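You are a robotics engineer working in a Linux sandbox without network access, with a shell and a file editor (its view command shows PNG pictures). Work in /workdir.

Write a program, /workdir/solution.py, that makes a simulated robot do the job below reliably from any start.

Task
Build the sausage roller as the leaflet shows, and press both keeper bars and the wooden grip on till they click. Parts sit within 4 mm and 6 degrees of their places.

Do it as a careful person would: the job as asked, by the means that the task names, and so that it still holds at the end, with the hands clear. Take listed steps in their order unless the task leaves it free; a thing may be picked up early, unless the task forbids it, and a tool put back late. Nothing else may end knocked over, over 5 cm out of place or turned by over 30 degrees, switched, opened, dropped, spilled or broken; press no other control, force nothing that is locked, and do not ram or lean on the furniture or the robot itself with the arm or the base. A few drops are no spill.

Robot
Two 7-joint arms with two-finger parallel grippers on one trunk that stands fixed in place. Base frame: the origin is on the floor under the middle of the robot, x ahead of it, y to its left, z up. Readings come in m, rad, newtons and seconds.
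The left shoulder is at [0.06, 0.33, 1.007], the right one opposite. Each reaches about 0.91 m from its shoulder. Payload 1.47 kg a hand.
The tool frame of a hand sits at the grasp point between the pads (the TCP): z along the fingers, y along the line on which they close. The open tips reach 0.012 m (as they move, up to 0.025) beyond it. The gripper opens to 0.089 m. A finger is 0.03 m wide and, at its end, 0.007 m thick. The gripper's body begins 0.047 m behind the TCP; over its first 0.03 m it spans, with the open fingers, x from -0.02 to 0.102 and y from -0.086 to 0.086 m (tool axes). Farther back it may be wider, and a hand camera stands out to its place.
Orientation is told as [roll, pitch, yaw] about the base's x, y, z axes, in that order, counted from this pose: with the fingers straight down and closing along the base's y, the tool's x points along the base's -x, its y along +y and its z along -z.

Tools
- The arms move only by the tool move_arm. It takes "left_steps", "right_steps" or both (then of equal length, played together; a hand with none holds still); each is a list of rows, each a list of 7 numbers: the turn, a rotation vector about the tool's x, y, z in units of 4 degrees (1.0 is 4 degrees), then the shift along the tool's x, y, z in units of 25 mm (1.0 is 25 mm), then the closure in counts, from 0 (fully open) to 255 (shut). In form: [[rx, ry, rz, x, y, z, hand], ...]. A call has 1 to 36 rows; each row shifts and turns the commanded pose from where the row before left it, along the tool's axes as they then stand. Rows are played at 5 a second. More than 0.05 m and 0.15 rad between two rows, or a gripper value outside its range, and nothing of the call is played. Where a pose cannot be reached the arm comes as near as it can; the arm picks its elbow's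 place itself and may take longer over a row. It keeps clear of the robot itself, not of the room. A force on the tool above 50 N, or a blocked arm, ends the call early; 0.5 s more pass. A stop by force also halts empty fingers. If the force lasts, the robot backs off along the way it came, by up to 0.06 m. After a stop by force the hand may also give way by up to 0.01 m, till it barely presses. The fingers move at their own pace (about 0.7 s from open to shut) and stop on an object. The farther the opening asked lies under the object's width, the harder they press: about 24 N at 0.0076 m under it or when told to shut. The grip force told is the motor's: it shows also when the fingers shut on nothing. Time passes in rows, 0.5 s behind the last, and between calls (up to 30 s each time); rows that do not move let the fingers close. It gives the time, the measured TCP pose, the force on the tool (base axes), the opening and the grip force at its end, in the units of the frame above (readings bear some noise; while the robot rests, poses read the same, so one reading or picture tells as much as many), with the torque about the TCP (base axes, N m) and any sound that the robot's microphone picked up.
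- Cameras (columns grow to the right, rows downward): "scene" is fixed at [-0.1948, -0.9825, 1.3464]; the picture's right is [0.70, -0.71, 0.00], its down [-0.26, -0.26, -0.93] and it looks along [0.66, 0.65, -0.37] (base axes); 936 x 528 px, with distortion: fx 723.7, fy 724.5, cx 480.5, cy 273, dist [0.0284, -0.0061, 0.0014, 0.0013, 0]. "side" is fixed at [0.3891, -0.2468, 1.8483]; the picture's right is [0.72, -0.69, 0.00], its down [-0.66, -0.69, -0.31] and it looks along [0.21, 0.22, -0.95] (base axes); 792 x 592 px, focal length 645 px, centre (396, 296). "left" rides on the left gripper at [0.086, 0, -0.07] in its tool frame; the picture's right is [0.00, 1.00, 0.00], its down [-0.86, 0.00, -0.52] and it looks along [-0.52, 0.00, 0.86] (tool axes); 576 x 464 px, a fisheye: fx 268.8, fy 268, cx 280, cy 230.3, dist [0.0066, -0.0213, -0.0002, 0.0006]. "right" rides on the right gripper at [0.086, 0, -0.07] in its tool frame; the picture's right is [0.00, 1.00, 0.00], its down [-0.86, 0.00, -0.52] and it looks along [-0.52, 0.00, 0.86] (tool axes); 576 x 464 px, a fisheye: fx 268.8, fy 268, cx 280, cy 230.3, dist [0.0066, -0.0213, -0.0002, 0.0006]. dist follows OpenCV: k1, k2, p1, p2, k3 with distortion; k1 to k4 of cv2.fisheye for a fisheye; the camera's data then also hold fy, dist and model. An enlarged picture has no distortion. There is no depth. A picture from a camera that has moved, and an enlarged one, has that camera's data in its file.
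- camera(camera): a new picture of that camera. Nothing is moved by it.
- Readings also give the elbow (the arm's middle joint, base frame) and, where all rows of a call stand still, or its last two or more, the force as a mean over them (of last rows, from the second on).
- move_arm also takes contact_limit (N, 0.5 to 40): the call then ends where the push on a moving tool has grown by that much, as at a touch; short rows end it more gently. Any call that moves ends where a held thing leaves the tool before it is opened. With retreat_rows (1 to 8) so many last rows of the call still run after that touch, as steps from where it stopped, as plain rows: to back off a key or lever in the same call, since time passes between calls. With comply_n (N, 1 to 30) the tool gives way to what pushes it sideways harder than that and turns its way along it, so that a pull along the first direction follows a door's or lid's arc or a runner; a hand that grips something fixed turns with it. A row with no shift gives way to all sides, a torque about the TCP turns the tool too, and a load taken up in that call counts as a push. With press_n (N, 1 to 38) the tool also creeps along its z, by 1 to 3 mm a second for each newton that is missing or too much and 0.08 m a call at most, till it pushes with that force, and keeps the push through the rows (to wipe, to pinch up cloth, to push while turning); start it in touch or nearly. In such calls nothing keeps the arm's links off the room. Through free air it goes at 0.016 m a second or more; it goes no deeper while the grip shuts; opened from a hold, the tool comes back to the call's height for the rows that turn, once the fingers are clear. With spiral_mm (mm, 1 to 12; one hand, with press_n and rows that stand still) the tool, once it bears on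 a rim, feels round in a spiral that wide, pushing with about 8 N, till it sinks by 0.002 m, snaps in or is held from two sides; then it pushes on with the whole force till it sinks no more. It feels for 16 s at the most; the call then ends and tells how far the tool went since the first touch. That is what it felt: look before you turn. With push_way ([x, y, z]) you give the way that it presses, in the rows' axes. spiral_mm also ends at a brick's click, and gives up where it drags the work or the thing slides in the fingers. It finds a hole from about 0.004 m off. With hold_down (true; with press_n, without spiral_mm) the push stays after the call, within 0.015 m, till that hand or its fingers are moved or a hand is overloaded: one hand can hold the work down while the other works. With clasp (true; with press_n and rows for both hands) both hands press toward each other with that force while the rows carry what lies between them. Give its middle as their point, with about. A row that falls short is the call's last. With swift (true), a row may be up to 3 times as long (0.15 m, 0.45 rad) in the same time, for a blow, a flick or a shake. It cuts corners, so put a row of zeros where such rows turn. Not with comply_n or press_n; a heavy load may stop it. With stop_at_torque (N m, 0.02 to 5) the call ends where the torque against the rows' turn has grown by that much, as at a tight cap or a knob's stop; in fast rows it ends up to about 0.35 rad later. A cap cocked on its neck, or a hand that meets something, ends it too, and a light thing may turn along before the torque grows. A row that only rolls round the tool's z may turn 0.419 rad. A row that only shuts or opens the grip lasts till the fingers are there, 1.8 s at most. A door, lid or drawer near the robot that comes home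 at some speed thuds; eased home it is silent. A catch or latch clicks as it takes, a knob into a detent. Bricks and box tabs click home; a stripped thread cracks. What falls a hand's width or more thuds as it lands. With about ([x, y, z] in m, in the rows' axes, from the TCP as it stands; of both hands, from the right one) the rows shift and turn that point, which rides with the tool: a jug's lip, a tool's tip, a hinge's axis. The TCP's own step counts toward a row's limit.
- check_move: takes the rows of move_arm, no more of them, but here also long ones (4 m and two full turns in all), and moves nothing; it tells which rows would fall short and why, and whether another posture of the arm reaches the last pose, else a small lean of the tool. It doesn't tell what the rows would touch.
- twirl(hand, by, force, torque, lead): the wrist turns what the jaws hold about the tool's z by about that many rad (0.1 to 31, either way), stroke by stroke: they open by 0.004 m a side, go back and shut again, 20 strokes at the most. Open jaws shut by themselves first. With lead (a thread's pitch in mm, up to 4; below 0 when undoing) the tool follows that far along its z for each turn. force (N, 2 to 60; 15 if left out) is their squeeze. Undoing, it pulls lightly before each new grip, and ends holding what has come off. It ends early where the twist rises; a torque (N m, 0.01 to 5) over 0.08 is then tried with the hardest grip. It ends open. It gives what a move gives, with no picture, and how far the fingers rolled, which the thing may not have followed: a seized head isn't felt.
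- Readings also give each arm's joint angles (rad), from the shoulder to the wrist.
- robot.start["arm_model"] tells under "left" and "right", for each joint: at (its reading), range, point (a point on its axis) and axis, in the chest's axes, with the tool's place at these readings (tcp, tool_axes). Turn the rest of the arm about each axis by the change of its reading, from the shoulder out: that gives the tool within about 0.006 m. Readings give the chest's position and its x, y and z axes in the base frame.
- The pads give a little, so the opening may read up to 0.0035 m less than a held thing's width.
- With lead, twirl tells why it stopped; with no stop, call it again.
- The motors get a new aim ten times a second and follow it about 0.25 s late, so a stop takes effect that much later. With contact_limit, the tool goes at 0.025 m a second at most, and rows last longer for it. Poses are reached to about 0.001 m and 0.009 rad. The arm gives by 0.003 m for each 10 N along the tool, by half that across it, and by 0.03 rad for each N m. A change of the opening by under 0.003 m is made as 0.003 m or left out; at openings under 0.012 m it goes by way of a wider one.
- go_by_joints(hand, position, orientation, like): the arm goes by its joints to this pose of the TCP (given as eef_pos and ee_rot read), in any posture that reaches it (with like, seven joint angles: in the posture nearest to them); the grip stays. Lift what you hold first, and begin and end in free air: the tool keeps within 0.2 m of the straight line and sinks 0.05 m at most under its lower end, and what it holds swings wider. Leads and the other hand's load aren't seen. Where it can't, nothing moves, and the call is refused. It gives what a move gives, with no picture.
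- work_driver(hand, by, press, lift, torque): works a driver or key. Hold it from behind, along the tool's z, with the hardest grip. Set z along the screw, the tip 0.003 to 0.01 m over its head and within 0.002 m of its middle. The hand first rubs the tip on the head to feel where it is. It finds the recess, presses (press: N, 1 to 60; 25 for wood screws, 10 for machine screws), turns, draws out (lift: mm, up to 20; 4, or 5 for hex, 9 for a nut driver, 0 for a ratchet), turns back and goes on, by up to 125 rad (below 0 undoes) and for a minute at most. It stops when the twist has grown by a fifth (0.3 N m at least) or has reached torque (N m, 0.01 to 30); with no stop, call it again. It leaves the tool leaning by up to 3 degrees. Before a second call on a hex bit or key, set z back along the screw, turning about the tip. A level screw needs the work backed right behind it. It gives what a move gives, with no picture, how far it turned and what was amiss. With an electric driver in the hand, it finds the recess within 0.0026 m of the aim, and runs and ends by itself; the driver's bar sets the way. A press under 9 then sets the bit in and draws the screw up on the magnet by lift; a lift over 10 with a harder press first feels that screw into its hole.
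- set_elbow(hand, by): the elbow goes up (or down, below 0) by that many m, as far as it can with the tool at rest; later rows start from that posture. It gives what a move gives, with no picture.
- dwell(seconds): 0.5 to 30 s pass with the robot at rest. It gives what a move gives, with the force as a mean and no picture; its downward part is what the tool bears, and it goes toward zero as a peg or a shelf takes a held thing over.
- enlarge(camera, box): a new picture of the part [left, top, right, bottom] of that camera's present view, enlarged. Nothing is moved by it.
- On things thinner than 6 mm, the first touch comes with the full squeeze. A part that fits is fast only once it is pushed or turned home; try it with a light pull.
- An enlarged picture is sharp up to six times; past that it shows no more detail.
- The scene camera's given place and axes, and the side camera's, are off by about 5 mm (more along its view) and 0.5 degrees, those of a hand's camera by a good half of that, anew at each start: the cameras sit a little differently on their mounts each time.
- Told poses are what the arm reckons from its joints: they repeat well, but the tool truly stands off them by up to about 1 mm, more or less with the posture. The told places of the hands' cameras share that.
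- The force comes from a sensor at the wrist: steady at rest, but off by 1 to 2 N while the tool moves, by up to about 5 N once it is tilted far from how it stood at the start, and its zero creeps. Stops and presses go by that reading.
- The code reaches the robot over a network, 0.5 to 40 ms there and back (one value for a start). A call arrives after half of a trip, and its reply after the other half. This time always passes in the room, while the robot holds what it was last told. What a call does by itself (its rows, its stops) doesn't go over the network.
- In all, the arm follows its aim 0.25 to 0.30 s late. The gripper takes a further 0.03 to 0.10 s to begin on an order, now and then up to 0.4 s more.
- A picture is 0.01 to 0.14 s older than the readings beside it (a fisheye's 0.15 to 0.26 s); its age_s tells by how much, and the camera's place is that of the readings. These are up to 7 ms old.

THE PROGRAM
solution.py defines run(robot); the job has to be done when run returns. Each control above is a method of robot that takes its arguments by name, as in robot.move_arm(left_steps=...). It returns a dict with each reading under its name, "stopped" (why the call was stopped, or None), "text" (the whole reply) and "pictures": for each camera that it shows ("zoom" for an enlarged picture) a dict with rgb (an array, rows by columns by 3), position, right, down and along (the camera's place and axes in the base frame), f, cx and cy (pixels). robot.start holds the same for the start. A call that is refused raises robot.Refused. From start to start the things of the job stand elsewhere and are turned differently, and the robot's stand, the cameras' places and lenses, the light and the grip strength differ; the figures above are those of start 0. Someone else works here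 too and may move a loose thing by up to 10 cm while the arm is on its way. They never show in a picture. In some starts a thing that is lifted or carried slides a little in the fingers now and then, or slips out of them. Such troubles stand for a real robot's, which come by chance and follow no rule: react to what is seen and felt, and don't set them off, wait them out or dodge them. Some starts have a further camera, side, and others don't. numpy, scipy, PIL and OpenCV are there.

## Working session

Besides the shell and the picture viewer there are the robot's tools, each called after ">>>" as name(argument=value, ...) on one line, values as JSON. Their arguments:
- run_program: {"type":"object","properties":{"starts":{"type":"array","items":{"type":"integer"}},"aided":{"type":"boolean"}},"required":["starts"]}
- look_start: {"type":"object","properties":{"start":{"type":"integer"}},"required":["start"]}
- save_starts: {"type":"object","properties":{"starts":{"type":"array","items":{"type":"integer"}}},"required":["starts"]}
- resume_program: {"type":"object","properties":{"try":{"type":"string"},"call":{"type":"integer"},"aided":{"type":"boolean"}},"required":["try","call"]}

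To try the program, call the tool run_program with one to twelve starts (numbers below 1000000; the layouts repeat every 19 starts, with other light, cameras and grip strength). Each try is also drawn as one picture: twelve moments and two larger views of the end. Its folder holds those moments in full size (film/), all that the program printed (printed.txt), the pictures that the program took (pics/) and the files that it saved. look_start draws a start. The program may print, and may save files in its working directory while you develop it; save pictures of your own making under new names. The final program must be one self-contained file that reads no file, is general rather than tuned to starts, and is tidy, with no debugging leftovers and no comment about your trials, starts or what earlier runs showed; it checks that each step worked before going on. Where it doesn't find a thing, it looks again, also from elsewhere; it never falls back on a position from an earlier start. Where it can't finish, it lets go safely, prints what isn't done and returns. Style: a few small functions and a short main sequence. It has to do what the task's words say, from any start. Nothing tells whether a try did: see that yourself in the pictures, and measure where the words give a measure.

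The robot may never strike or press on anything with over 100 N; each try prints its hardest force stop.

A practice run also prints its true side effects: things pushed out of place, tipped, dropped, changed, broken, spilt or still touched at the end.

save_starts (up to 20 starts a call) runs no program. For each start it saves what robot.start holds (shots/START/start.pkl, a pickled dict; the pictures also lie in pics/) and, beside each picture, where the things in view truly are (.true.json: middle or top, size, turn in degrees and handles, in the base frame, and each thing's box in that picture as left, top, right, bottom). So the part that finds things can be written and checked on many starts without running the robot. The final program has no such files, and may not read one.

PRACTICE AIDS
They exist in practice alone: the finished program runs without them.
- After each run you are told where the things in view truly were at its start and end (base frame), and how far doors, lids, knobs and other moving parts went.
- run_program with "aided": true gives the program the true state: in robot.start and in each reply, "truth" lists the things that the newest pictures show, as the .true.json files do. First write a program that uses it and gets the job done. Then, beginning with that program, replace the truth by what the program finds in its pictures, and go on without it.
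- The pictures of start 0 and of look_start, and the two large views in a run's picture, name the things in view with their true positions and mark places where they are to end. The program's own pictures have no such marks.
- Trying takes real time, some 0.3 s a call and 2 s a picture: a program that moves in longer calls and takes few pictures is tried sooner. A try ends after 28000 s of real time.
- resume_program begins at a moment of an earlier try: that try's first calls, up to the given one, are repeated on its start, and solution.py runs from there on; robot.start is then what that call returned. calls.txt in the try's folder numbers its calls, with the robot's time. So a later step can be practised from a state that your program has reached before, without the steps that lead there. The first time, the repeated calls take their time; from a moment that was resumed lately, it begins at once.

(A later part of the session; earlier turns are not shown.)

```bash
cd /workdir; cat > /tmp/ls.py <<'E'
import json,pickle,glob
for s in range(19):
    d=pickle.load(open(f'shots/{s}/start.pkl','rb'))
    print('==',s,list(d['pictures']),d['left_eef_pos'],d['right_eef_pos'],d['left_ee_rot'],d['right_ee_rot'],d['chest position'], d['arm_model']['left']['point'][0])
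    seen={}
    for f in glob.glob(f'shots/{s}/pics/*.true.json'):
        for t in json.load(open(f))['things']:
            seen[(t['name'],tuple(t['centre']))]=t
    for k in sorted(seen):
        t=seen[k]; print('  ',t['name'],t['centre'],t['size'],t['yaw'],t['tilt'],t['foot_top_z'], {a:b for a,b in t.items() if a not in('name','centre','size','yaw','tilt','foot_top_z','box')} or '')
E
python3 /tmp/ls.py
```

```text
== 0 ['scene', 'right', 'left', 'side'] [0.4645, 0.2625, 1.0037] [0.4474, -0.1188, 1.0392] [0.0, 0.0, -0.002] [0.0, 0.0, 0.0] [0.0, 0.0, 1.007] [0.06, 0.33, 0.0]
   black keeper bar [0.64, 0.342, 0.751] [0.014, 0.252, 0.014] -90.0 0 [0.744, 0.758] 
   black keeper bar [0.641, 0.297, 0.751] [0.014, 0.252, 0.014] -90.0 0 [0.744, 0.758] 
   notched side rail [0.64, 0.387, 0.764] [0.219, 0.004, 0.04] 0.0 0 [0.744, 0.784] 
   notched side rail [0.64, 0.432, 0.764] [0.219, 0.004, 0.04] 0.0 0 [0.744, 0.784] 
   roller rail tray [0.64, 0.339, 0.751] [0.26, 0.28, 0.022] -90.0 0 [0.74, 0.762] 
   roller tray [0.662, -0.341, 0.747] [0.23, 0.28, 0.014] -82.0 0 [0.74, 0.754] 
   sausage roller frame [0.663, 0.014, 0.767] [0.241, 0.256, 0.054] -101.0 0 [0.74, 0.794] 
   steel roller [0.559, -0.356, 0.755] [0.182, 0.022, 0.022] -82.0 2 [0.744, 0.766] 
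   steel roller [0.611, -0.349, 0.755] [0.182, 0.022, 0.022] -82.0 2 [0.744, 0.766] 
   steel roller [0.662, -0.341, 0.755] [0.182, 0.022, 0.022] -82.0 2 [0.744, 0.766] 
   steel roller [0.714, -0.334, 0.755] [0.182, 0.022, 0.022] -82.0 2 [0.744, 0.766] 
   steel roller [0.852, -0.415, 0.751] [0.182, 0.022, 0.022] 78.0 0 [0.74, 0.762] 
   wooden roller grip [0.618, 0.235, 0.758] [0.029, 0.029, 0.066] 168.0 87 [0.741, 0.774] 
== 1 ['scene', 'right', 'left', 'side'] [0.4959, 0.1989, 0.9905] [0.4621, -0.6537, 1.0859] [0.0, 0.0, 0.0] [0.0, 0.0, 0.0] [0.0001, -0.0001, 1.0069] [0.06, 0.33, 0.0]
   black keeper bar [0.678, 0.315, 0.751] [0.014, 0.252, 0.014] -89.0 0 [0.744, 0.758] 
   black keeper bar [0.679, 0.27, 0.751] [0.014, 0.252, 0.014] -89.0 0 [0.744, 0.758] 
   notched side rail [0.677, 0.405, 0.764] [0.219, 0.004, 0.04] 1.0 0 [0.744, 0.784] 
   notched side rail [0.678, 0.36, 0.764] [0.219, 0.004, 0.04] 1.0 0 [0.744, 0.784] 
   roller rail tray [0.678, 0.312, 0.751] [0.26, 0.28, 0.022] -89.0 0 [0.74, 0.762] 
   sausage roller frame [0.651, 0.014, 0.767] [0.241, 0.256, 0.054] 3.0 0 [0.74, 0.794] 
   steel roller [0.556, -0.29, 0.755] [0.182, 0.022, 0.022] -94.0 11 [0.742, 0.768] 
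   steel roller [0.608, -0.285, 0.755] [0.182, 0.022, 0.022] -94.0 2 [0.744, 0.766] 
   steel roller [0.66, -0.288, 0.755] [0.182, 0.022, 0.022] -94.0 2 [0.744, 0.766] 
   steel roller [0.712, -0.292, 0.755] [0.182, 0.022, 0.022] -94.0 2 [0.744, 0.766] 
   steel roller [0.882, -0.391, 0.751] [0.182, 0.022, 0.022] 78.0 0 [0.74, 0.762] 
   wooden roller grip [0.642, 0.207, 0.758] [0.029, 0.029, 0.066] -13.0 87 [0.741, 0.774] 
== 2 ['scene', 'right', 'left', 'side'] [0.4394, 0.2917, 1.0101] [0.3798, -0.5711, 1.0652] [0.0, 0.0, -0.002] [0.0, 0.0, 0.0] [0.0002, 0.0001, 1.0071] [0.06, 0.33, 0.0]
   black keeper bar [0.668, 0.285, 0.751] [0.014, 0.252, 0.014] -90.0 0 [0.744, 0.758] 
   black keeper bar [0.668, 0.33, 0.751] [0.014, 0.252, 0.014] -90.0 0 [0.744, 0.758] 
   notched side rail [0.668, 0.375, 0.764] [0.219, 0.004, 0.04] 0.0 0 [0.744, 0.784] 
   notched side rail [0.668, 0.42, 0.764] [0.219, 0.004, 0.04] 0.0 0 [0.744, 0.784] 
   roller rail tray [0.668, 0.327, 0.751] [0.26, 0.28, 0.022] -90.0 0 [0.74, 0.762] 
   sausage roller frame [0.679, 0.036, 0.767] [0.241, 0.256, 0.054] -93.0 0 [0.74, 0.794] 
   steel roller [0.563, -0.275, 0.755] [0.182, 0.022, 0.022] -95.0 2 [0.744, 0.766] 
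   steel roller [0.615, -0.28, 0.755] [0.182, 0.022, 0.022] -95.0 2 [0.744, 0.766] 
   steel roller [0.666, -0.285, 0.755] [0.182, 0.022, 0.022] -95.0 2 [0.744, 0.766] 
   steel roller [0.718, -0.29, 0.755] [0.182, 0.022, 0.022] -95.0 2 [0.744, 0.766] 
   steel roller [0.77, -0.295, 0.755] [0.182, 0.022, 0.022] -95.0 2 [0.744, 0.766] 
   wooden roller grip [0.571, 0.234, 0.757] [0.029, 0.029, 0.066] 11.0 87 [0.738, 0.777] 
== 3 ['scene', 'right', 'left', 'side'] [0.3366, 0.6198, 1.015] [0.3789, -0.1009, 1.0737] [0.0, 0.0, 0.0] [-0.004, -0.005, 0.0] [0.0001, -0.0001, 1.0069] [0.06, 0.33, 0.0]
   black keeper bar [0.669, 0.335, 0.751] [0.014, 0.252, 0.014] -86.0 0 [0.744, 0.758] 
   black keeper bar [0.672, 0.29, 0.751] [0.014, 0.252, 0.014] -86.0 0 [0.744, 0.758] 
   notched side rail [0.663, 0.425, 0.764] [0.219, 0.004, 0.04] 4.0 0 [0.744, 0.784] 
   notched side rail [0.666, 0.38, 0.764] [0.219, 0.004, 0.04] 4.0 0 [0.744, 0.784] 
   sausage roller frame [0.66, -0.001, 0.767] [0.241, 0.256, 0.054] 4.0 0 [0.74, 0.794] 
   steel roller [0.558, -0.327, 0.755] [0.182, 0.022, 0.022] -94.0 2 [0.744, 0.766] 
   steel roller [0.61, -0.331, 0.755] [0.182, 0.022, 0.022] -94.0 2 [0.744, 0.766] 
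   steel roller [0.662, -0.335, 0.755] [0.182, 0.022, 0.022] -94.0 2 [0.744, 0.766] 
   steel roller [0.714, -0.339, 0.755] [0.182, 0.022, 0.022] -94.0 2 [0.744, 0.766] 
   steel roller [0.765, -0.342, 0.755] [0.182, 0.022, 0.022] -94.0 2 [0.744, 0.766] 
   wooden roller grip [0.577, 0.229, 0.758] [0.029, 0.029, 0.066] 27.0 87 [0.741, 0.774] 
== 4 ['scene', 'right', 'left', 'side'] [0.3485, 0.6078, 1.0069] [0.4437, -0.6753, 1.014] [0.0, 0.0, 0.002] [0.0, 0.0, 0.0] [0.0001, -0.0001, 1.007] [0.06, 0.33, 0.0]
   black keeper bar [0.667, 0.248, 0.751] [0.014, 0.252, 0.014] -91.0 0 [0.744, 0.758] 
   black keeper bar [0.667, 0.293, 0.751] [0.014, 0.252, 0.014] -91.0 0 [0.744, 0.758] 
   notched side rail [0.668, 0.338, 0.764] [0.219, 0.004, 0.04] -1.0 0 [0.744, 0.784] 
   notched side rail [0.668, 0.383, 0.764] [0.219, 0.004, 0.04] -1.0 0 [0.744, 0.784] 
   sausage roller frame [0.665, -0.051, 0.767] [0.241, 0.256, 0.054] -94.0 0 [0.74, 0.794] 
   steel roller [0.558, -0.352, 0.755] [0.182, 0.022, 0.022] -84.0 2 [0.744, 0.766] 
   steel roller [0.61, -0.346, 0.755] [0.182, 0.022, 0.022] -84.0 2 [0.744, 0.766] 
   steel roller [0.662, -0.34, 0.755] [0.182, 0.022, 0.022] -84.0 2 [0.744, 0.766] 
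   steel roller [0.713, -0.334, 0.755] [0.182, 0.022, 0.022] -84.0 2 [0.744, 0.766] 
   steel roller [0.765, -0.328, 0.755] [0.182, 0.022, 0.022] -84.0 2 [0.744, 0.766] 
   wooden roller grip [0.703, 0.195, 0.758] [0.029, 0.029, 0.066] 138.0 87 [0.741, 0.774] 
== 5 ['scene', 'right', 'left', 'side'] [0.395, 0.2408, 1.0738] [0.4555, -0.6616, 1.0519] [0.0, 0.0, -0.002] [0.0, 0.0, 0.002] [0.0002, -0.0001, 1.0069] [0.06, 0.33, 0.0]
   black keeper bar [0.707, 0.299, 0.751] [0.014, 0.252, 0.014] -86.0 0 [0.744, 0.758] 
   black keeper bar [0.71, 0.254, 0.751] [0.014, 0.252, 0.014] -86.0 0 [0.744, 0.758] 
   notched side rail [0.701, 0.389, 0.764] [0.219, 0.004, 0.04] 4.0 0 [0.744, 0.784] 
   notched side rail [0.704, 0.344, 0.764] [0.219, 0.004, 0.04] 4.0 0 [0.744, 0.784] 
   sausage roller frame [0.714, 0.001, 0.767] [0.241, 0.256, 0.054] 84.0 0 [0.74, 0.794] 
   steel roller [0.607, -0.276, 0.755] [0.182, 0.022, 0.022] -92.0 2 [0.744, 0.766] 
   steel roller [0.659, -0.277, 0.755] [0.182, 0.022, 0.022] -92.0 2 [0.744, 0.766] 
   steel roller [0.711, -0.279, 0.755] [0.182, 0.022, 0.022] -92.0 2 [0.744, 0.766] 
   steel roller [0.763, -0.281, 0.755] [0.182, 0.022, 0.022] -92.0 2 [0.744, 0.766] 
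   steel roller [0.815, -0.283, 0.755] [0.182, 0.022, 0.022] -92.0 2 [0.744, 0.766] 
   wooden roller grip [0.605, 0.206, 0.758] [0.029, 0.029, 0.066] 33.0 87 [0.736, 0.78] 
== 6 ['scene', 'right', 'left', 'side'] [0.4786, 0.2893, 0.9834] [0.3847, -0.0725, 1.0773] [0.0, 0.0, 0.002] [0.0, 0.0, 0.0] [-0.0001, 0.0, 1.0071] [0.06, 0.33, 0.0]
   black keeper bar [0.658, 0.403, 0.751] [0.014, 0.252, 0.014] -88.0 0 [0.744, 0.758] 
   black keeper bar [0.659, 0.358, 0.751] [0.014, 0.252, 0.014] -88.0 0 [0.744, 0.758] 
   notched side rail [0.655, 0.493, 0.764] [0.219, 0.004, 0.04] 2.0 0 [0.744, 0.784] 
   notched side rail [0.656, 0.448, 0.764] [0.219, 0.004, 0.04] 2.0 0 [0.744, 0.784] 
   roller rail tray [0.658, 0.4, 0.751] [0.26, 0.28, 0.022] -88.0 0 [0.74, 0.762] 
   sausage roller frame [0.681, 0.031, 0.767] [0.241, 0.256, 0.054] -88.0 0 [0.74, 0.794] 
   steel roller [0.56, -0.252, 0.755] [0.182, 0.022, 0.022] -96.0 2 [0.744, 0.766] 
   steel roller [0.612, -0.258, 0.755] [0.182, 0.022, 0.022] -96.0 2 [0.744, 0.766] 
   steel roller [0.663, -0.264, 0.755] [0.182, 0.022, 0.022] -96.0 2 [0.744, 0.766] 
   steel roller [0.715, -0.269, 0.755] [0.182, 0.022, 0.022] -96.0 2 [0.744, 0.766] 
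   steel roller [0.767, -0.275, 0.755] [0.182, 0.022, 0.022] -96.0 2 [0.744, 0.766] 
   wooden roller grip [0.755, 0.196, 0.754] [0.029, 0.029, 0.066] 176.0 87 [0.737, 0.77] 
== 7 ['scene', 'right', 'left', 'side'] [0.4804, 0.2587, 1.009] [0.4533, -0.0953, 1.0243] [0.0, 0.0, 0.0] [0.0, -0.002, -0.002] [-0.0002, -0.0001, 1.007] [0.06, 0.33, 0.0]
   black keeper bar [0.669, 0.353, 0.751] [0.014, 0.252, 0.014] -86.0 0 [0.744, 0.758] 
   black keeper bar [0.672, 0.308, 0.751] [0.014, 0.252, 0.014] -86.0 0 [0.744, 0.758] 
   notched side rail [0.663, 0.443, 0.764] [0.219, 0.004, 0.04] 4.0 0 [0.744, 0.784] 
   notched side rail [0.666, 0.398, 0.764] [0.219, 0.004, 0.04] 4.0 0 [0.744, 0.784] 
   roller rail tray [0.669, 0.35, 0.751] [0.26, 0.28, 0.022] -86.0 0 [0.74, 0.762] 
   roller tray [0.674, -0.261, 0.747] [0.23, 0.28, 0.014] -88.0 0 [0.74, 0.754] 
   sausage roller frame [0.636, 0.041, 0.767] [0.241, 0.256, 0.054] 3.0 0 [0.74, 0.794] 
   steel roller [0.569, -0.264, 0.755] [0.182, 0.022, 0.022] -88.0 2 [0.744, 0.766] 
   steel roller [0.621, -0.262, 0.755] [0.182, 0.022, 0.022] -88.0 2 [0.744, 0.766] 
   steel roller [0.673, -0.261, 0.755] [0.182, 0.022, 0.022] -88.0 2 [0.744, 0.766] 
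   steel roller [0.725, -0.259, 0.755] [0.182, 0.022, 0.022] -88.0 2 [0.744, 0.766] 
   steel roller [0.777, -0.258, 0.755] [0.182, 0.022, 0.022] -88.0 2 [0.744, 0.766] 
   wooden roller grip [0.714, 0.26, 0.758] [0.029, 0.029, 0.066] -126.0 87 [0.741, 0.774] 
== 8 ['scene', 'right', 'left', 'side'] [0.4545, 0.204, 1.052] [0.4207, -0.1919, 1.0506] [0.0, 0.0, -0.002] [-0.004, -0.002, 0.002] [0.0001, -0.0001, 1.0072] [0.06, 0.33, 0.0]
   black keeper bar [0.68, 0.268, 0.751] [0.014, 0.252, 0.014] -90.0 0 [0.744, 0.758] 
   black keeper bar [0.68, 0.313, 0.751] [0.014, 0.252, 0.014] -90.0 0 [0.744, 0.758] 
   notched side rail [0.68, 0.358, 0.764] [0.219, 0.004, 0.04] 0.0 0 [0.744, 0.784] 
   notched side rail [0.68, 0.403, 0.764] [0.219, 0.004, 0.04] 0.0 0 [0.744, 0.784] 
   roller rail tray [0.68, 0.31, 0.751] [0.26, 0.28, 0.022] -90.0 0 [0.74, 0.762] 
   roller tray [0.673, -0.312, 0.747] [0.23, 0.28, 0.014] -89.0 0 [0.74, 0.754] 
   sausage roller frame [0.654, -0.016, 0.767] [0.241, 0.256, 0.054] 89.0 0 [0.74, 0.794] 
   steel roller [0.568, -0.315, 0.755] [0.182, 0.022, 0.022] -89.0 2 [0.744, 0.766] 
   steel roller [0.62, -0.313, 0.755] [0.182, 0.022, 0.022] -89.0 2 [0.744, 0.766] 
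   steel roller [0.672, -0.312, 0.755] [0.182, 0.022, 0.022] -89.0 2 [0.744, 0.766] 
   steel roller [0.724, -0.311, 0.755] [0.182, 0.022, 0.022] -89.0 2 [0.744, 0.766] 
   steel roller [0.776, -0.31, 0.755] [0.182, 0.022, 0.022] -89.0 2 [0.744, 0.766] 
   wooden roller grip [0.519, 0.184, 0.753] [0.029, 0.029, 0.066] 172.0 86 [0.733, 0.774] 
== 9 ['scene', 'right', 'left', 'side'] [0.4526, 0.2111, 1.0128] [0.4394, -0.1449, 1.0387] [0.0, 0.0, 0.0] [-0.001, 0.0, -0.002] [0.0, 0.0001, 1.0069] [0.06, 0.33, 0.0]
   black keeper bar [0.668, 0.31, 0.751] [0.014, 0.252, 0.014] -88.0 0 [0.744, 0.758] 
   black keeper bar [0.67, 0.265, 0.751] [0.014, 0.252, 0.014] -88.0 0 [0.744, 0.758] 
   notched side rail [0.664, 0.4, 0.764] [0.219, 0.004, 0.04] 2.0 0 [0.744, 0.784] 
   notched side rail [0.666, 0.355, 0.764] [0.219, 0.004, 0.04] 2.0 0 [0.744, 0.784] 
   roller rail tray [0.668, 0.307, 0.751] [0.26, 0.28, 0.022] -88.0 0 [0.74, 0.762] 
   roller tray [0.676, -0.32, 0.747] [0.23, 0.28, 0.014] -88.0 0 [0.74, 0.754] 
   sausage roller frame [0.669, -0.015, 0.767] [0.241, 0.256, 0.054] -87.0 0 [0.74, 0.794] 
   steel roller [0.572, -0.323, 0.755] [0.182, 0.022, 0.022] -88.0 2 [0.744, 0.766] 
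   steel roller [0.624, -0.321, 0.755] [0.182, 0.022, 0.022] -88.0 2 [0.744, 0.766] 
   steel roller [0.676, -0.32, 0.755] [0.182, 0.022, 0.022] -88.0 2 [0.744, 0.766] 
   steel roller [0.728, -0.318, 0.755] [0.182, 0.022, 0.022] -88.0 2 [0.744, 0.766] 
   steel roller [0.778, -0.289, 0.756] [0.182, 0.022, 0.022] 91.0 1 [0.744, 0.768] 
   wooden roller grip [0.724, 0.204, 0.758] [0.029, 0.029, 0.066] -174.0 87 [0.741, 0.774] 
== 10 ['scene', 'right', 'left', 'side'] [0.4343, 0.1621, 1.0663] [0.3506, -0.6062, 1.0456] [0.0, 0.0, 0.003] [-0.002, -0.002, -0.004] [0.0001, 0.0002, 1.0069] [0.06, 0.33, 0.0]
   black keeper bar [0.692, 0.277, 0.751] [0.014, 0.252, 0.014] -87.0 0 [0.744, 0.758] 
   black keeper bar [0.694, 0.232, 0.751] [0.014, 0.252, 0.014] -87.0 0 [0.744, 0.758] 
   notched side rail [0.688, 0.367, 0.764] [0.219, 0.004, 0.04] 3.0 0 [0.744, 0.784] 
   notched side rail [0.69, 0.322, 0.764] [0.219, 0.004, 0.04] 3.0 0 [0.744, 0.784] 
   roller rail tray [0.692, 0.274, 0.751] [0.26, 0.28, 0.022] -87.0 0 [0.74, 0.762] 
   sausage roller frame [0.685, -0.057, 0.767] [0.241, 0.256, 0.054] 172.0 0 [0.74, 0.794] 
   steel roller [0.621, -0.357, 0.755] [0.182, 0.022, 0.022] -88.0 2 [0.744, 0.766] 
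   steel roller [0.673, -0.355, 0.755] [0.182, 0.022, 0.022] -88.0 2 [0.744, 0.766] 
   steel roller [0.725, -0.354, 0.755] [0.182, 0.022, 0.022] -88.0 2 [0.744, 0.766] 
   steel roller [0.777, -0.352, 0.755] [0.182, 0.022, 0.022] -88.0 2 [0.744, 0.766] 
   steel roller [0.829, -0.35, 0.755] [0.182, 0.022, 0.022] -88.0 2 [0.744, 0.766] 
   wooden roller grip [0.696, 0.184, 0.777] [0.029, 0.029, 0.066] -87.0 0 [0.744, 0.81] 
== 11 ['scene', 'right', 'left', 'side'] [0.307, 0.6454, 1.0694] [0.4883, -0.6183, 1.0408] [-0.002, 0.0, 0.0] [0.0, 0.0, 0.0] [-0.0, 0.0, 1.0068] [0.06, 0.33, 0.0]
   black keeper bar [0.667, 0.343, 0.751] [0.014, 0.252, 0.014] -92.0 0 [0.744, 0.758] 
   black keeper bar [0.668, 0.388, 0.751] [0.014, 0.252, 0.014] -92.0 0 [0.744, 0.758] 
   notched side rail [0.67, 0.433, 0.764] [0.219, 0.004, 0.04] -2.0 0 [0.744, 0.784] 
   notched side rail [0.671, 0.478, 0.764] [0.219, 0.004, 0.04] -2.0 0 [0.744, 0.784] 
   sausage roller frame [0.64, 0.033, 0.767] [0.241, 0.256, 0.054] -93.0 0 [0.74, 0.794] 
   steel roller [0.566, -0.238, 0.755] [0.182, 0.022, 0.022] -94.0 2 [0.744, 0.766] 
   steel roller [0.618, -0.242, 0.755] [0.182, 0.022, 0.022] -94.0 2 [0.744, 0.766] 
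   steel roller [0.67, -0.246, 0.755] [0.182, 0.022, 0.022] -94.0 2 [0.744, 0.766] 
   steel roller [0.721, -0.25, 0.755] [0.182, 0.022, 0.022] -94.0 2 [0.744, 0.766] 
   steel roller [0.773, -0.254, 0.755] [0.182, 0.022, 0.022] -94.0 2 [0.744, 0.766] 
   wooden roller grip [0.581, 0.296, 0.758] [0.029, 0.029, 0.066] 130.0 87 [0.741, 0.774] 
== 12 ['scene', 'right', 'left', 'side'] [0.4174, 0.199, 1.0622] [0.3468, -0.6098, 1.086] [0.0, 0.0, -0.004] [-0.002, 0.0, 0.0] [0.0001, 0.0002, 1.0071] [0.06, 0.33, 0.0]
   black keeper bar [0.714, 0.224, 0.751] [0.014, 0.252, 0.014] -92.0 0 [0.744, 0.758] 
   black keeper bar [0.716, 0.269, 0.751] [0.014, 0.252, 0.014] -92.0 0 [0.744, 0.758] 
   notched side rail [0.717, 0.314, 0.764] [0.219, 0.004, 0.04] -2.0 0 [0.744, 0.784] 
   notched side rail [0.719, 0.359, 0.764] [0.219, 0.004, 0.04] -2.0 0 [0.744, 0.784] 
   roller rail tray [0.716, 0.266, 0.751] [0.26, 0.28, 0.022] -92.0 0 [0.74, 0.762] 
   sausage roller frame [0.7, -0.058, 0.767] [0.241, 0.256, 0.054] -85.0 0 [0.74, 0.794] 
   steel roller [0.613, -0.392, 0.755] [0.182, 0.022, 0.022] -86.0 2 [0.744, 0.766] 
   steel roller [0.665, -0.389, 0.755] [0.182, 0.022, 0.022] -86.0 2 [0.744, 0.766] 
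   steel roller [0.717, -0.385, 0.755] [0.182, 0.022, 0.022] -86.0 2 [0.744, 0.766] 
   steel roller [0.769, -0.382, 0.755] [0.182, 0.022, 0.022] -86.0 2 [0.744, 0.766] 
   steel roller [0.821, -0.379, 0.755] [0.182, 0.022, 0.022] -86.0 2 [0.744, 0.766] 
   wooden roller grip [0.749, 0.177, 0.757] [0.029, 0.029, 0.066] 69.0 87 [0.739, 0.776] 
== 13 ['scene', 'right', 'left', 'side'] [0.5486, 0.3258, 0.9976] [0.4522, -0.6655, 1.0484] [0.0, 0.0, 0.002] [0.0, 0.0, 0.0] [-0.0002, 0.0001, 1.0069] [0.06, 0.33, 0.0]
   black keeper bar [0.708, 0.264, 0.751] [0.014, 0.252, 0.014] -96.0 0 [0.744, 0.758] 
   black keeper bar [0.713, 0.309, 0.751] [0.014, 0.252, 0.014] -96.0 0 [0.744, 0.758] 
   notched side rail [0.717, 0.354, 0.764] [0.219, 0.004, 0.04] -6.0 0 [0.744, 0.784] 
   notched side rail [0.722, 0.398, 0.764] [0.219, 0.004, 0.04] -6.0 0 [0.744, 0.784] 
   roller rail tray [0.712, 0.306, 0.751] [0.26, 0.28, 0.022] -96.0 0 [0.74, 0.762] 
   sausage roller frame [0.7, -0.009, 0.767] [0.241, 0.256, 0.054] 84.0 0 [0.74, 0.794] 
   steel roller [0.621, -0.315, 0.755] [0.182, 0.022, 0.022] -90.0 2 [0.744, 0.766] 
   steel roller [0.673, -0.315, 0.755] [0.182, 0.022, 0.022] -90.0 2 [0.744, 0.766] 
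   steel roller [0.725, -0.315, 0.755] [0.182, 0.022, 0.022] -90.0 2 [0.744, 0.766] 
   steel roller [0.777, -0.315, 0.755] [0.182, 0.022, 0.022] -90.0 2 [0.744, 0.766] 
   steel roller [0.829, -0.315, 0.755] [0.182, 0.022, 0.022] -90.0 2 [0.744, 0.766] 
   wooden roller grip [0.664, 0.228, 0.758] [0.029, 0.029, 0.066] -21.0 87 [0.741, 0.774] 
== 14 ['scene', 'right', 'left', 'side'] [0.3118, 0.6411, 1.0667] [0.4829, -0.626, 1.047] [-0.002, 0.0, 0.002] [0.002, 0.0, -0.002] [-0.0002, -0.0, 1.007] [0.06, 0.33, 0.0]
   black keeper bar [0.69, 0.308, 0.751] [0.014, 0.252, 0.014] -90.0 0 [0.744, 0.758] 
   black keeper bar [0.69, 0.353, 0.751] [0.014, 0.252, 0.014] -90.0 0 [0.744, 0.758] 
   notched side rail [0.691, 0.398, 0.764] [0.219, 0.004, 0.04] 0.0 0 [0.744, 0.784] 
   notched side rail [0.691, 0.443, 0.764] [0.219, 0.004, 0.04] 0.0 0 [0.744, 0.784] 
   sausage roller frame [0.704, 0.061, 0.767] [0.241, 0.256, 0.054] 93.0 0 [0.74, 0.794] 
   steel roller [0.604, -0.208, 0.755] [0.182, 0.022, 0.022] -89.0 2 [0.744, 0.766] 
   steel roller [0.656, -0.207, 0.755] [0.182, 0.022, 0.022] -89.0 2 [0.744, 0.766] 
   steel roller [0.708, -0.206, 0.755] [0.182, 0.022, 0.022] -89.0 2 [0.744, 0.766] 
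   steel roller [0.76, -0.205, 0.755] [0.182, 0.022, 0.022] -89.0 2 [0.744, 0.766] 
   steel roller [0.812, -0.205, 0.755] [0.182, 0.022, 0.022] -89.0 2 [0.744, 0.766] 
   wooden roller grip [0.652, 0.259, 0.758] [0.029, 0.029, 0.066] -21.0 87 [0.741, 0.774] 
== 15 ['scene', 'right', 'left', 'side'] [0.4362, 0.1544, 1.0486] [0.4212, -0.192, 1.0723] [0.0, 0.0, 0.0] [0.0, -0.002, 0.0] [0.0002, 0.0, 1.0068] [0.06, 0.33, 0.0]
   black keeper bar [0.656, 0.303, 0.751] [0.014, 0.252, 0.014] -83.0 0 [0.744, 0.758] 
   black keeper bar [0.661, 0.259, 0.751] [0.014, 0.252, 0.014] -83.0 0 [0.744, 0.758] 
   notched side rail [0.645, 0.393, 0.764] [0.219, 0.004, 0.04] 7.0 0 [0.744, 0.784] 
   notched side rail [0.65, 0.348, 0.764] [0.219, 0.004, 0.04] 7.0 0 [0.744, 0.784] 
   roller rail tray [0.656, 0.3, 0.751] [0.26, 0.28, 0.022] -83.0 0 [0.74, 0.762] 
   roller tray [0.661, -0.337, 0.747] [0.23, 0.28, 0.014] -84.0 0 [0.74, 0.754] 
   sausage roller frame [0.655, -0.025, 0.767] [0.241, 0.256, 0.054] -89.0 0 [0.74, 0.794] 
   steel roller [0.558, -0.349, 0.755] [0.182, 0.022, 0.022] -84.0 2 [0.744, 0.766] 
   steel roller [0.609, -0.343, 0.755] [0.182, 0.022, 0.022] -84.0 2 [0.744, 0.766] 
   steel roller [0.661, -0.337, 0.755] [0.182, 0.022, 0.022] -84.0 2 [0.744, 0.766] 
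   steel roller [0.713, -0.331, 0.755] [0.182, 0.022, 0.022] -84.0 2 [0.744, 0.766] 
   steel roller [0.904, -0.36, 0.751] [0.182, 0.022, 0.022] -90.0 0 [0.74, 0.762] 
   wooden roller grip [0.592, 0.212, 0.757] [0.029, 0.029, 0.066] 122.0 86 [0.735, 0.78] 
== 16 ['scene', 'right', 'left', 'side'] [0.4486, 0.1118, 1.0454] [0.4578, -0.2106, 0.9814] [0.0, 0.002, 0.0] [-0.002, 0.0, 0.0] [-0.0, 0.0, 1.0072] [0.06, 0.33, 0.0]
   black keeper bar [0.661, 0.192, 0.751] [0.014, 0.252, 0.014] -94.0 0 [0.744, 0.758] 
   black keeper bar [0.664, 0.236, 0.751] [0.014, 0.252, 0.014] -94.0 0 [0.744, 0.758] 
   notched side rail [0.667, 0.281, 0.764] [0.219, 0.004, 0.04] -4.0 0 [0.744, 0.784] 
   notched side rail [0.67, 0.326, 0.764] [0.219, 0.004, 0.04] -4.0 0 [0.744, 0.784] 
   roller rail tray [0.664, 0.233, 0.751] [0.26, 0.28, 0.022] -94.0 0 [0.74, 0.762] 
   roller tray [0.665, -0.427, 0.747] [0.23, 0.28, 0.014] -87.0 0 [0.74, 0.754] 
   sausage roller frame [0.663, -0.089, 0.767] [0.241, 0.256, 0.054] -76.0 0 [0.74, 0.794] 
   steel roller [0.561, -0.432, 0.755] [0.182, 0.022, 0.022] -87.0 2 [0.744, 0.766] 
   steel roller [0.613, -0.429, 0.755] [0.182, 0.022, 0.022] -87.0 2 [0.744, 0.766] 
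   steel roller [0.664, -0.427, 0.755] [0.182, 0.022, 0.022] -87.0 2 [0.744, 0.766] 
   steel roller [0.716, -0.424, 0.755] [0.182, 0.022, 0.022] -87.0 2 [0.744, 0.766] 
   steel roller [0.768, -0.421, 0.755] [0.182, 0.022, 0.022] -87.0 2 [0.744, 0.766] 
   wooden roller grip [0.622, 0.151, 0.757] [0.029, 0.029, 0.066] 83.0 86 [0.735, 0.78] 
== 17 ['scene', 'right', 'left', 'side'] [0.4462, 0.6723, 1.0451] [0.3464, -0.6102, 1.0898] [0.0, 0.002, -0.003] [-0.002, -0.002, 0.0] [-0.0, 0.0, 1.007] [0.06, 0.33, 0.0]
   black keeper bar [0.652, 0.2, 0.751] [0.014, 0.252, 0.014] -94.0 0 [0.744, 0.758] 
   black keeper bar [0.655, 0.245, 0.751] [0.014, 0.252, 0.014] -94.0 0 [0.744, 0.758] 
   notched side rail [0.658, 0.289, 0.764] [0.219, 0.004, 0.04] -4.0 0 [0.744, 0.784] 
   notched side rail [0.661, 0.334, 0.764] [0.219, 0.004, 0.04] -4.0 0 [0.744, 0.784] 
   sausage roller frame [0.67, -0.047, 0.767] [0.241, 0.256, 0.054] -94.0 0 [0.74, 0.794] 
   steel roller [0.564, -0.365, 0.755] [0.182, 0.022, 0.022] -89.0 2 [0.744, 0.766] 
   steel roller [0.616, -0.364, 0.755] [0.182, 0.022, 0.022] -89.0 2 [0.744, 0.766] 
   steel roller [0.668, -0.362, 0.755] [0.182, 0.022, 0.022] -89.0 2 [0.744, 0.766] 
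   steel roller [0.72, -0.361, 0.755] [0.182, 0.022, 0.022] -89.0 2 [0.744, 0.766] 
   steel roller [0.772, -0.36, 0.755] [0.182, 0.022, 0.022] -89.0 2 [0.744, 0.766] 
   wooden roller grip [0.605, 0.136, 0.758] [0.029, 0.029, 0.066] 5.0 87 [0.741, 0.774] 
== 18 ['scene', 'right', 'left', 'side'] [0.4651, 0.2339, 1.0325] [0.4309, -0.1691, 1.0521] [0.002, 0.002, 0.0] [0.0, -0.002, 0.001] [-0.0001, -0.0001, 1.007] [0.06, 0.33, 0.0]
   black keeper bar [0.669, 0.332, 0.751] [0.014, 0.252, 0.014] -88.0 0 [0.744, 0.758] 
   black keeper bar [0.67, 0.288, 0.751] [0.014, 0.252, 0.014] -88.0 0 [0.744, 0.758] 
   notched side rail [0.665, 0.422, 0.764] [0.219, 0.004, 0.04] 2.0 0 [0.744, 0.784] 
   notched side rail [0.667, 0.377, 0.764] [0.219, 0.004, 0.04] 2.0 0 [0.744, 0.784] 
   roller rail tray [0.669, 0.329, 0.751] [0.26, 0.28, 0.022] -88.0 0 [0.74, 0.762] 
   roller tray [0.661, -0.246, 0.747] [0.23, 0.28, 0.014] -82.0 0 [0.74, 0.754] 
   sausage roller frame [0.686, 0.03, 0.767] [0.241, 0.256, 0.054] -90.0 0 [0.74, 0.794] 
   steel roller [0.558, -0.261, 0.755] [0.182, 0.022, 0.022] -82.0 2 [0.744, 0.766] 
   steel roller [0.61, -0.254, 0.755] [0.182, 0.022, 0.022] -82.0 2 [0.744, 0.766] 
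   steel roller [0.661, -0.246, 0.755] [0.182, 0.022, 0.022] -82.0 2 [0.744, 0.766] 
   steel roller [0.712, -0.239, 0.755] [0.182, 0.022, 0.022] -82.0 2 [0.744, 0.766] 
   steel roller [0.764, -0.232, 0.755] [0.182, 0.022, 0.022] -82.0 2 [0.744, 0.766] 
   wooden roller grip [0.697, 0.243, 0.758] [0.029, 0.029, 0.066] 74.0 87 [0.741, 0.774] 
```

```bash
cd /workdir; mkdir -p tmp; python3 -c "
import cv2,numpy as np
ims=[cv2.imread(f'shots/{s}/pics/000_side.png') for s in range(19)]
print([i.shape for i in ims])
ims=[cv2.resize(i,(792,592)) for i in ims]
for k in range(0,19,4):
    g=ims[k:k+4]
    while len(g)<4: g.append(np.zeros_like(g[0]))
    cv2.imwrite(f'tmp/side{k}.png',np.vstack([np.hstack(g[:2]),np.hstack(g[2:])]))
import pickle
for s in range(19):
    d=pickle.load(open(f'shots/{s}/start.pkl','rb'))
    print(s,[(c,p['position'].round(2).tolist(),p['rgb'].shape[:2],p['f']) for c,p in d['pictures'].items() if c in('scene','side')], d['pictures']['left']['rgb'].shape,d['pictures']['left']['f'],d['pictures']['left'].get('model'))
"
```

```text
[(592, 792, 3), (592, 792, 3), (592, 792, 3), (592, 792, 3), (592, 792, 3), (592, 792, 3), (592, 792, 3), (592, 792, 3), (592, 792, 3), (592, 792, 3), (592, 792, 3), (592, 792, 3), (592, 792, 3), (592, 792, 3), (592, 792, 3), (592, 792, 3), (592, 792, 3), (592, 792, 3), (592, 792, 3)]
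0 [('scene', [-0.19, -0.98, 1.35], (528, 936), 723.7), ('side', [0.39, -0.25, 1.85], (592, 792), 645.2)] (464, 576, 3) 268.8 fisheye
1 [('scene', [0.22, 0.77, 1.21], (528, 936), 723.7), ('side', [0.36, -0.11, 1.92], (592, 792), 760.4)] (464, 576, 3) 268.8 fisheye
2 [('scene', [0.3, 0.85, 1.19], (528, 936), 678.7), ('side', [0.25, -0.28, 1.85], (592, 792), 765.6)] (464, 576, 3) 268.8 fisheye
3 [('scene', [0.36, -0.9, 1.13], (528, 936), 697.1), ('side', [0.73, 0.2, 1.94], (592, 792), 569.9)] (464, 576, 3) 268.8 fisheye
4 [('scene', [-0.0, -0.98, 1.13], (528, 936), 723.7), ('side', [0.3, -0.2, 2.01], (592, 792), 813.3)] (464, 576, 3) 268.8 fisheye
5 [('scene', [0.07, -0.96, 1.15], (528, 936), 723.7), ('side', [0.4, -0.07, 1.92], (592, 792), 813.3)] (464, 576, 3) 268.8 fisheye
6 [('scene', [0.12, -0.65, 1.27], (528, 936), 673.5), ('side', [0.35, -0.02, 1.81], (592, 792), 752.2)] (464, 576, 3) 268.8 fisheye
7 [('scene', [0.38, 0.9, 1.17], (528, 936), 659.9), ('side', [0.4, -0.25, 1.76], (592, 792), 589.9)] (464, 576, 3) 268.8 fisheye
8 [('scene', [0.17, -0.78, 1.06], (528, 936), 723.7), ('side', [0.4, -0.29, 1.76], (592, 792), 649.7)] (464, 576, 3) 268.8 fisheye
9 [('scene', [0.38, -0.87, 1.07], (528, 936), 694.0), ('side', [0.32, -0.2, 1.76], (592, 792), 701.7)] (464, 576, 3) 268.8 fisheye
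10 [('scene', [0.23, 0.8, 1.15], (528, 936), 723.7), ('side', [0.35, -0.36, 1.88], (592, 792), 807.2)] (464, 576, 3) 268.8 fisheye
11 [('scene', [-0.19, 0.79, 1.29], (528, 936), 723.7), ('side', [0.22, 0.3, 1.98], (592, 792), 813.3)] (464, 576, 3) 268.8 fisheye
12 [('scene', [-0.06, 1.04, 1.24], (528, 936), 723.7), ('side', [0.54, -0.27, 1.94], (592, 792), 609.5)] (464, 576, 3) 268.8 fisheye
13 [('scene', [0.18, -1.03, 1.08], (528, 936), 723.7), ('side', [0.39, -0.1, 1.93], (592, 792), 813.3)] (464, 576, 3) 268.8 fisheye
14 [('scene', [-0.16, 0.79, 1.32], (528, 936), 723.7), ('side', [0.33, 0.06, 2.05], (592, 792), 813.3)] (464, 576, 3) 268.8 fisheye
15 [('scene', [0.13, 0.76, 1.1], (528, 936), 723.7), ('side', [0.86, -0.11, 1.86], (592, 792), 605.5)] (464, 576, 3) 268.8 fisheye
16 [('scene', [0.25, -0.91, 1.18], (528, 936), 649.6), ('side', [0.37, -0.24, 1.8], (592, 792), 782.9)] (464, 576, 3) 268.8 fisheye
17 [('scene', [-0.11, 0.9, 1.22], (528, 936), 723.7), ('side', [0.15, -0.02, 1.99], (592, 792), 813.3)] (464, 576, 3) 268.8 fisheye
18 [('scene', [0.36, 0.81, 1.28], (528, 936), 616.0), ('side', [0.41, -0.06, 1.78], (592, 792), 813.3)] (464, 576, 3) 268.8 fisheye
```

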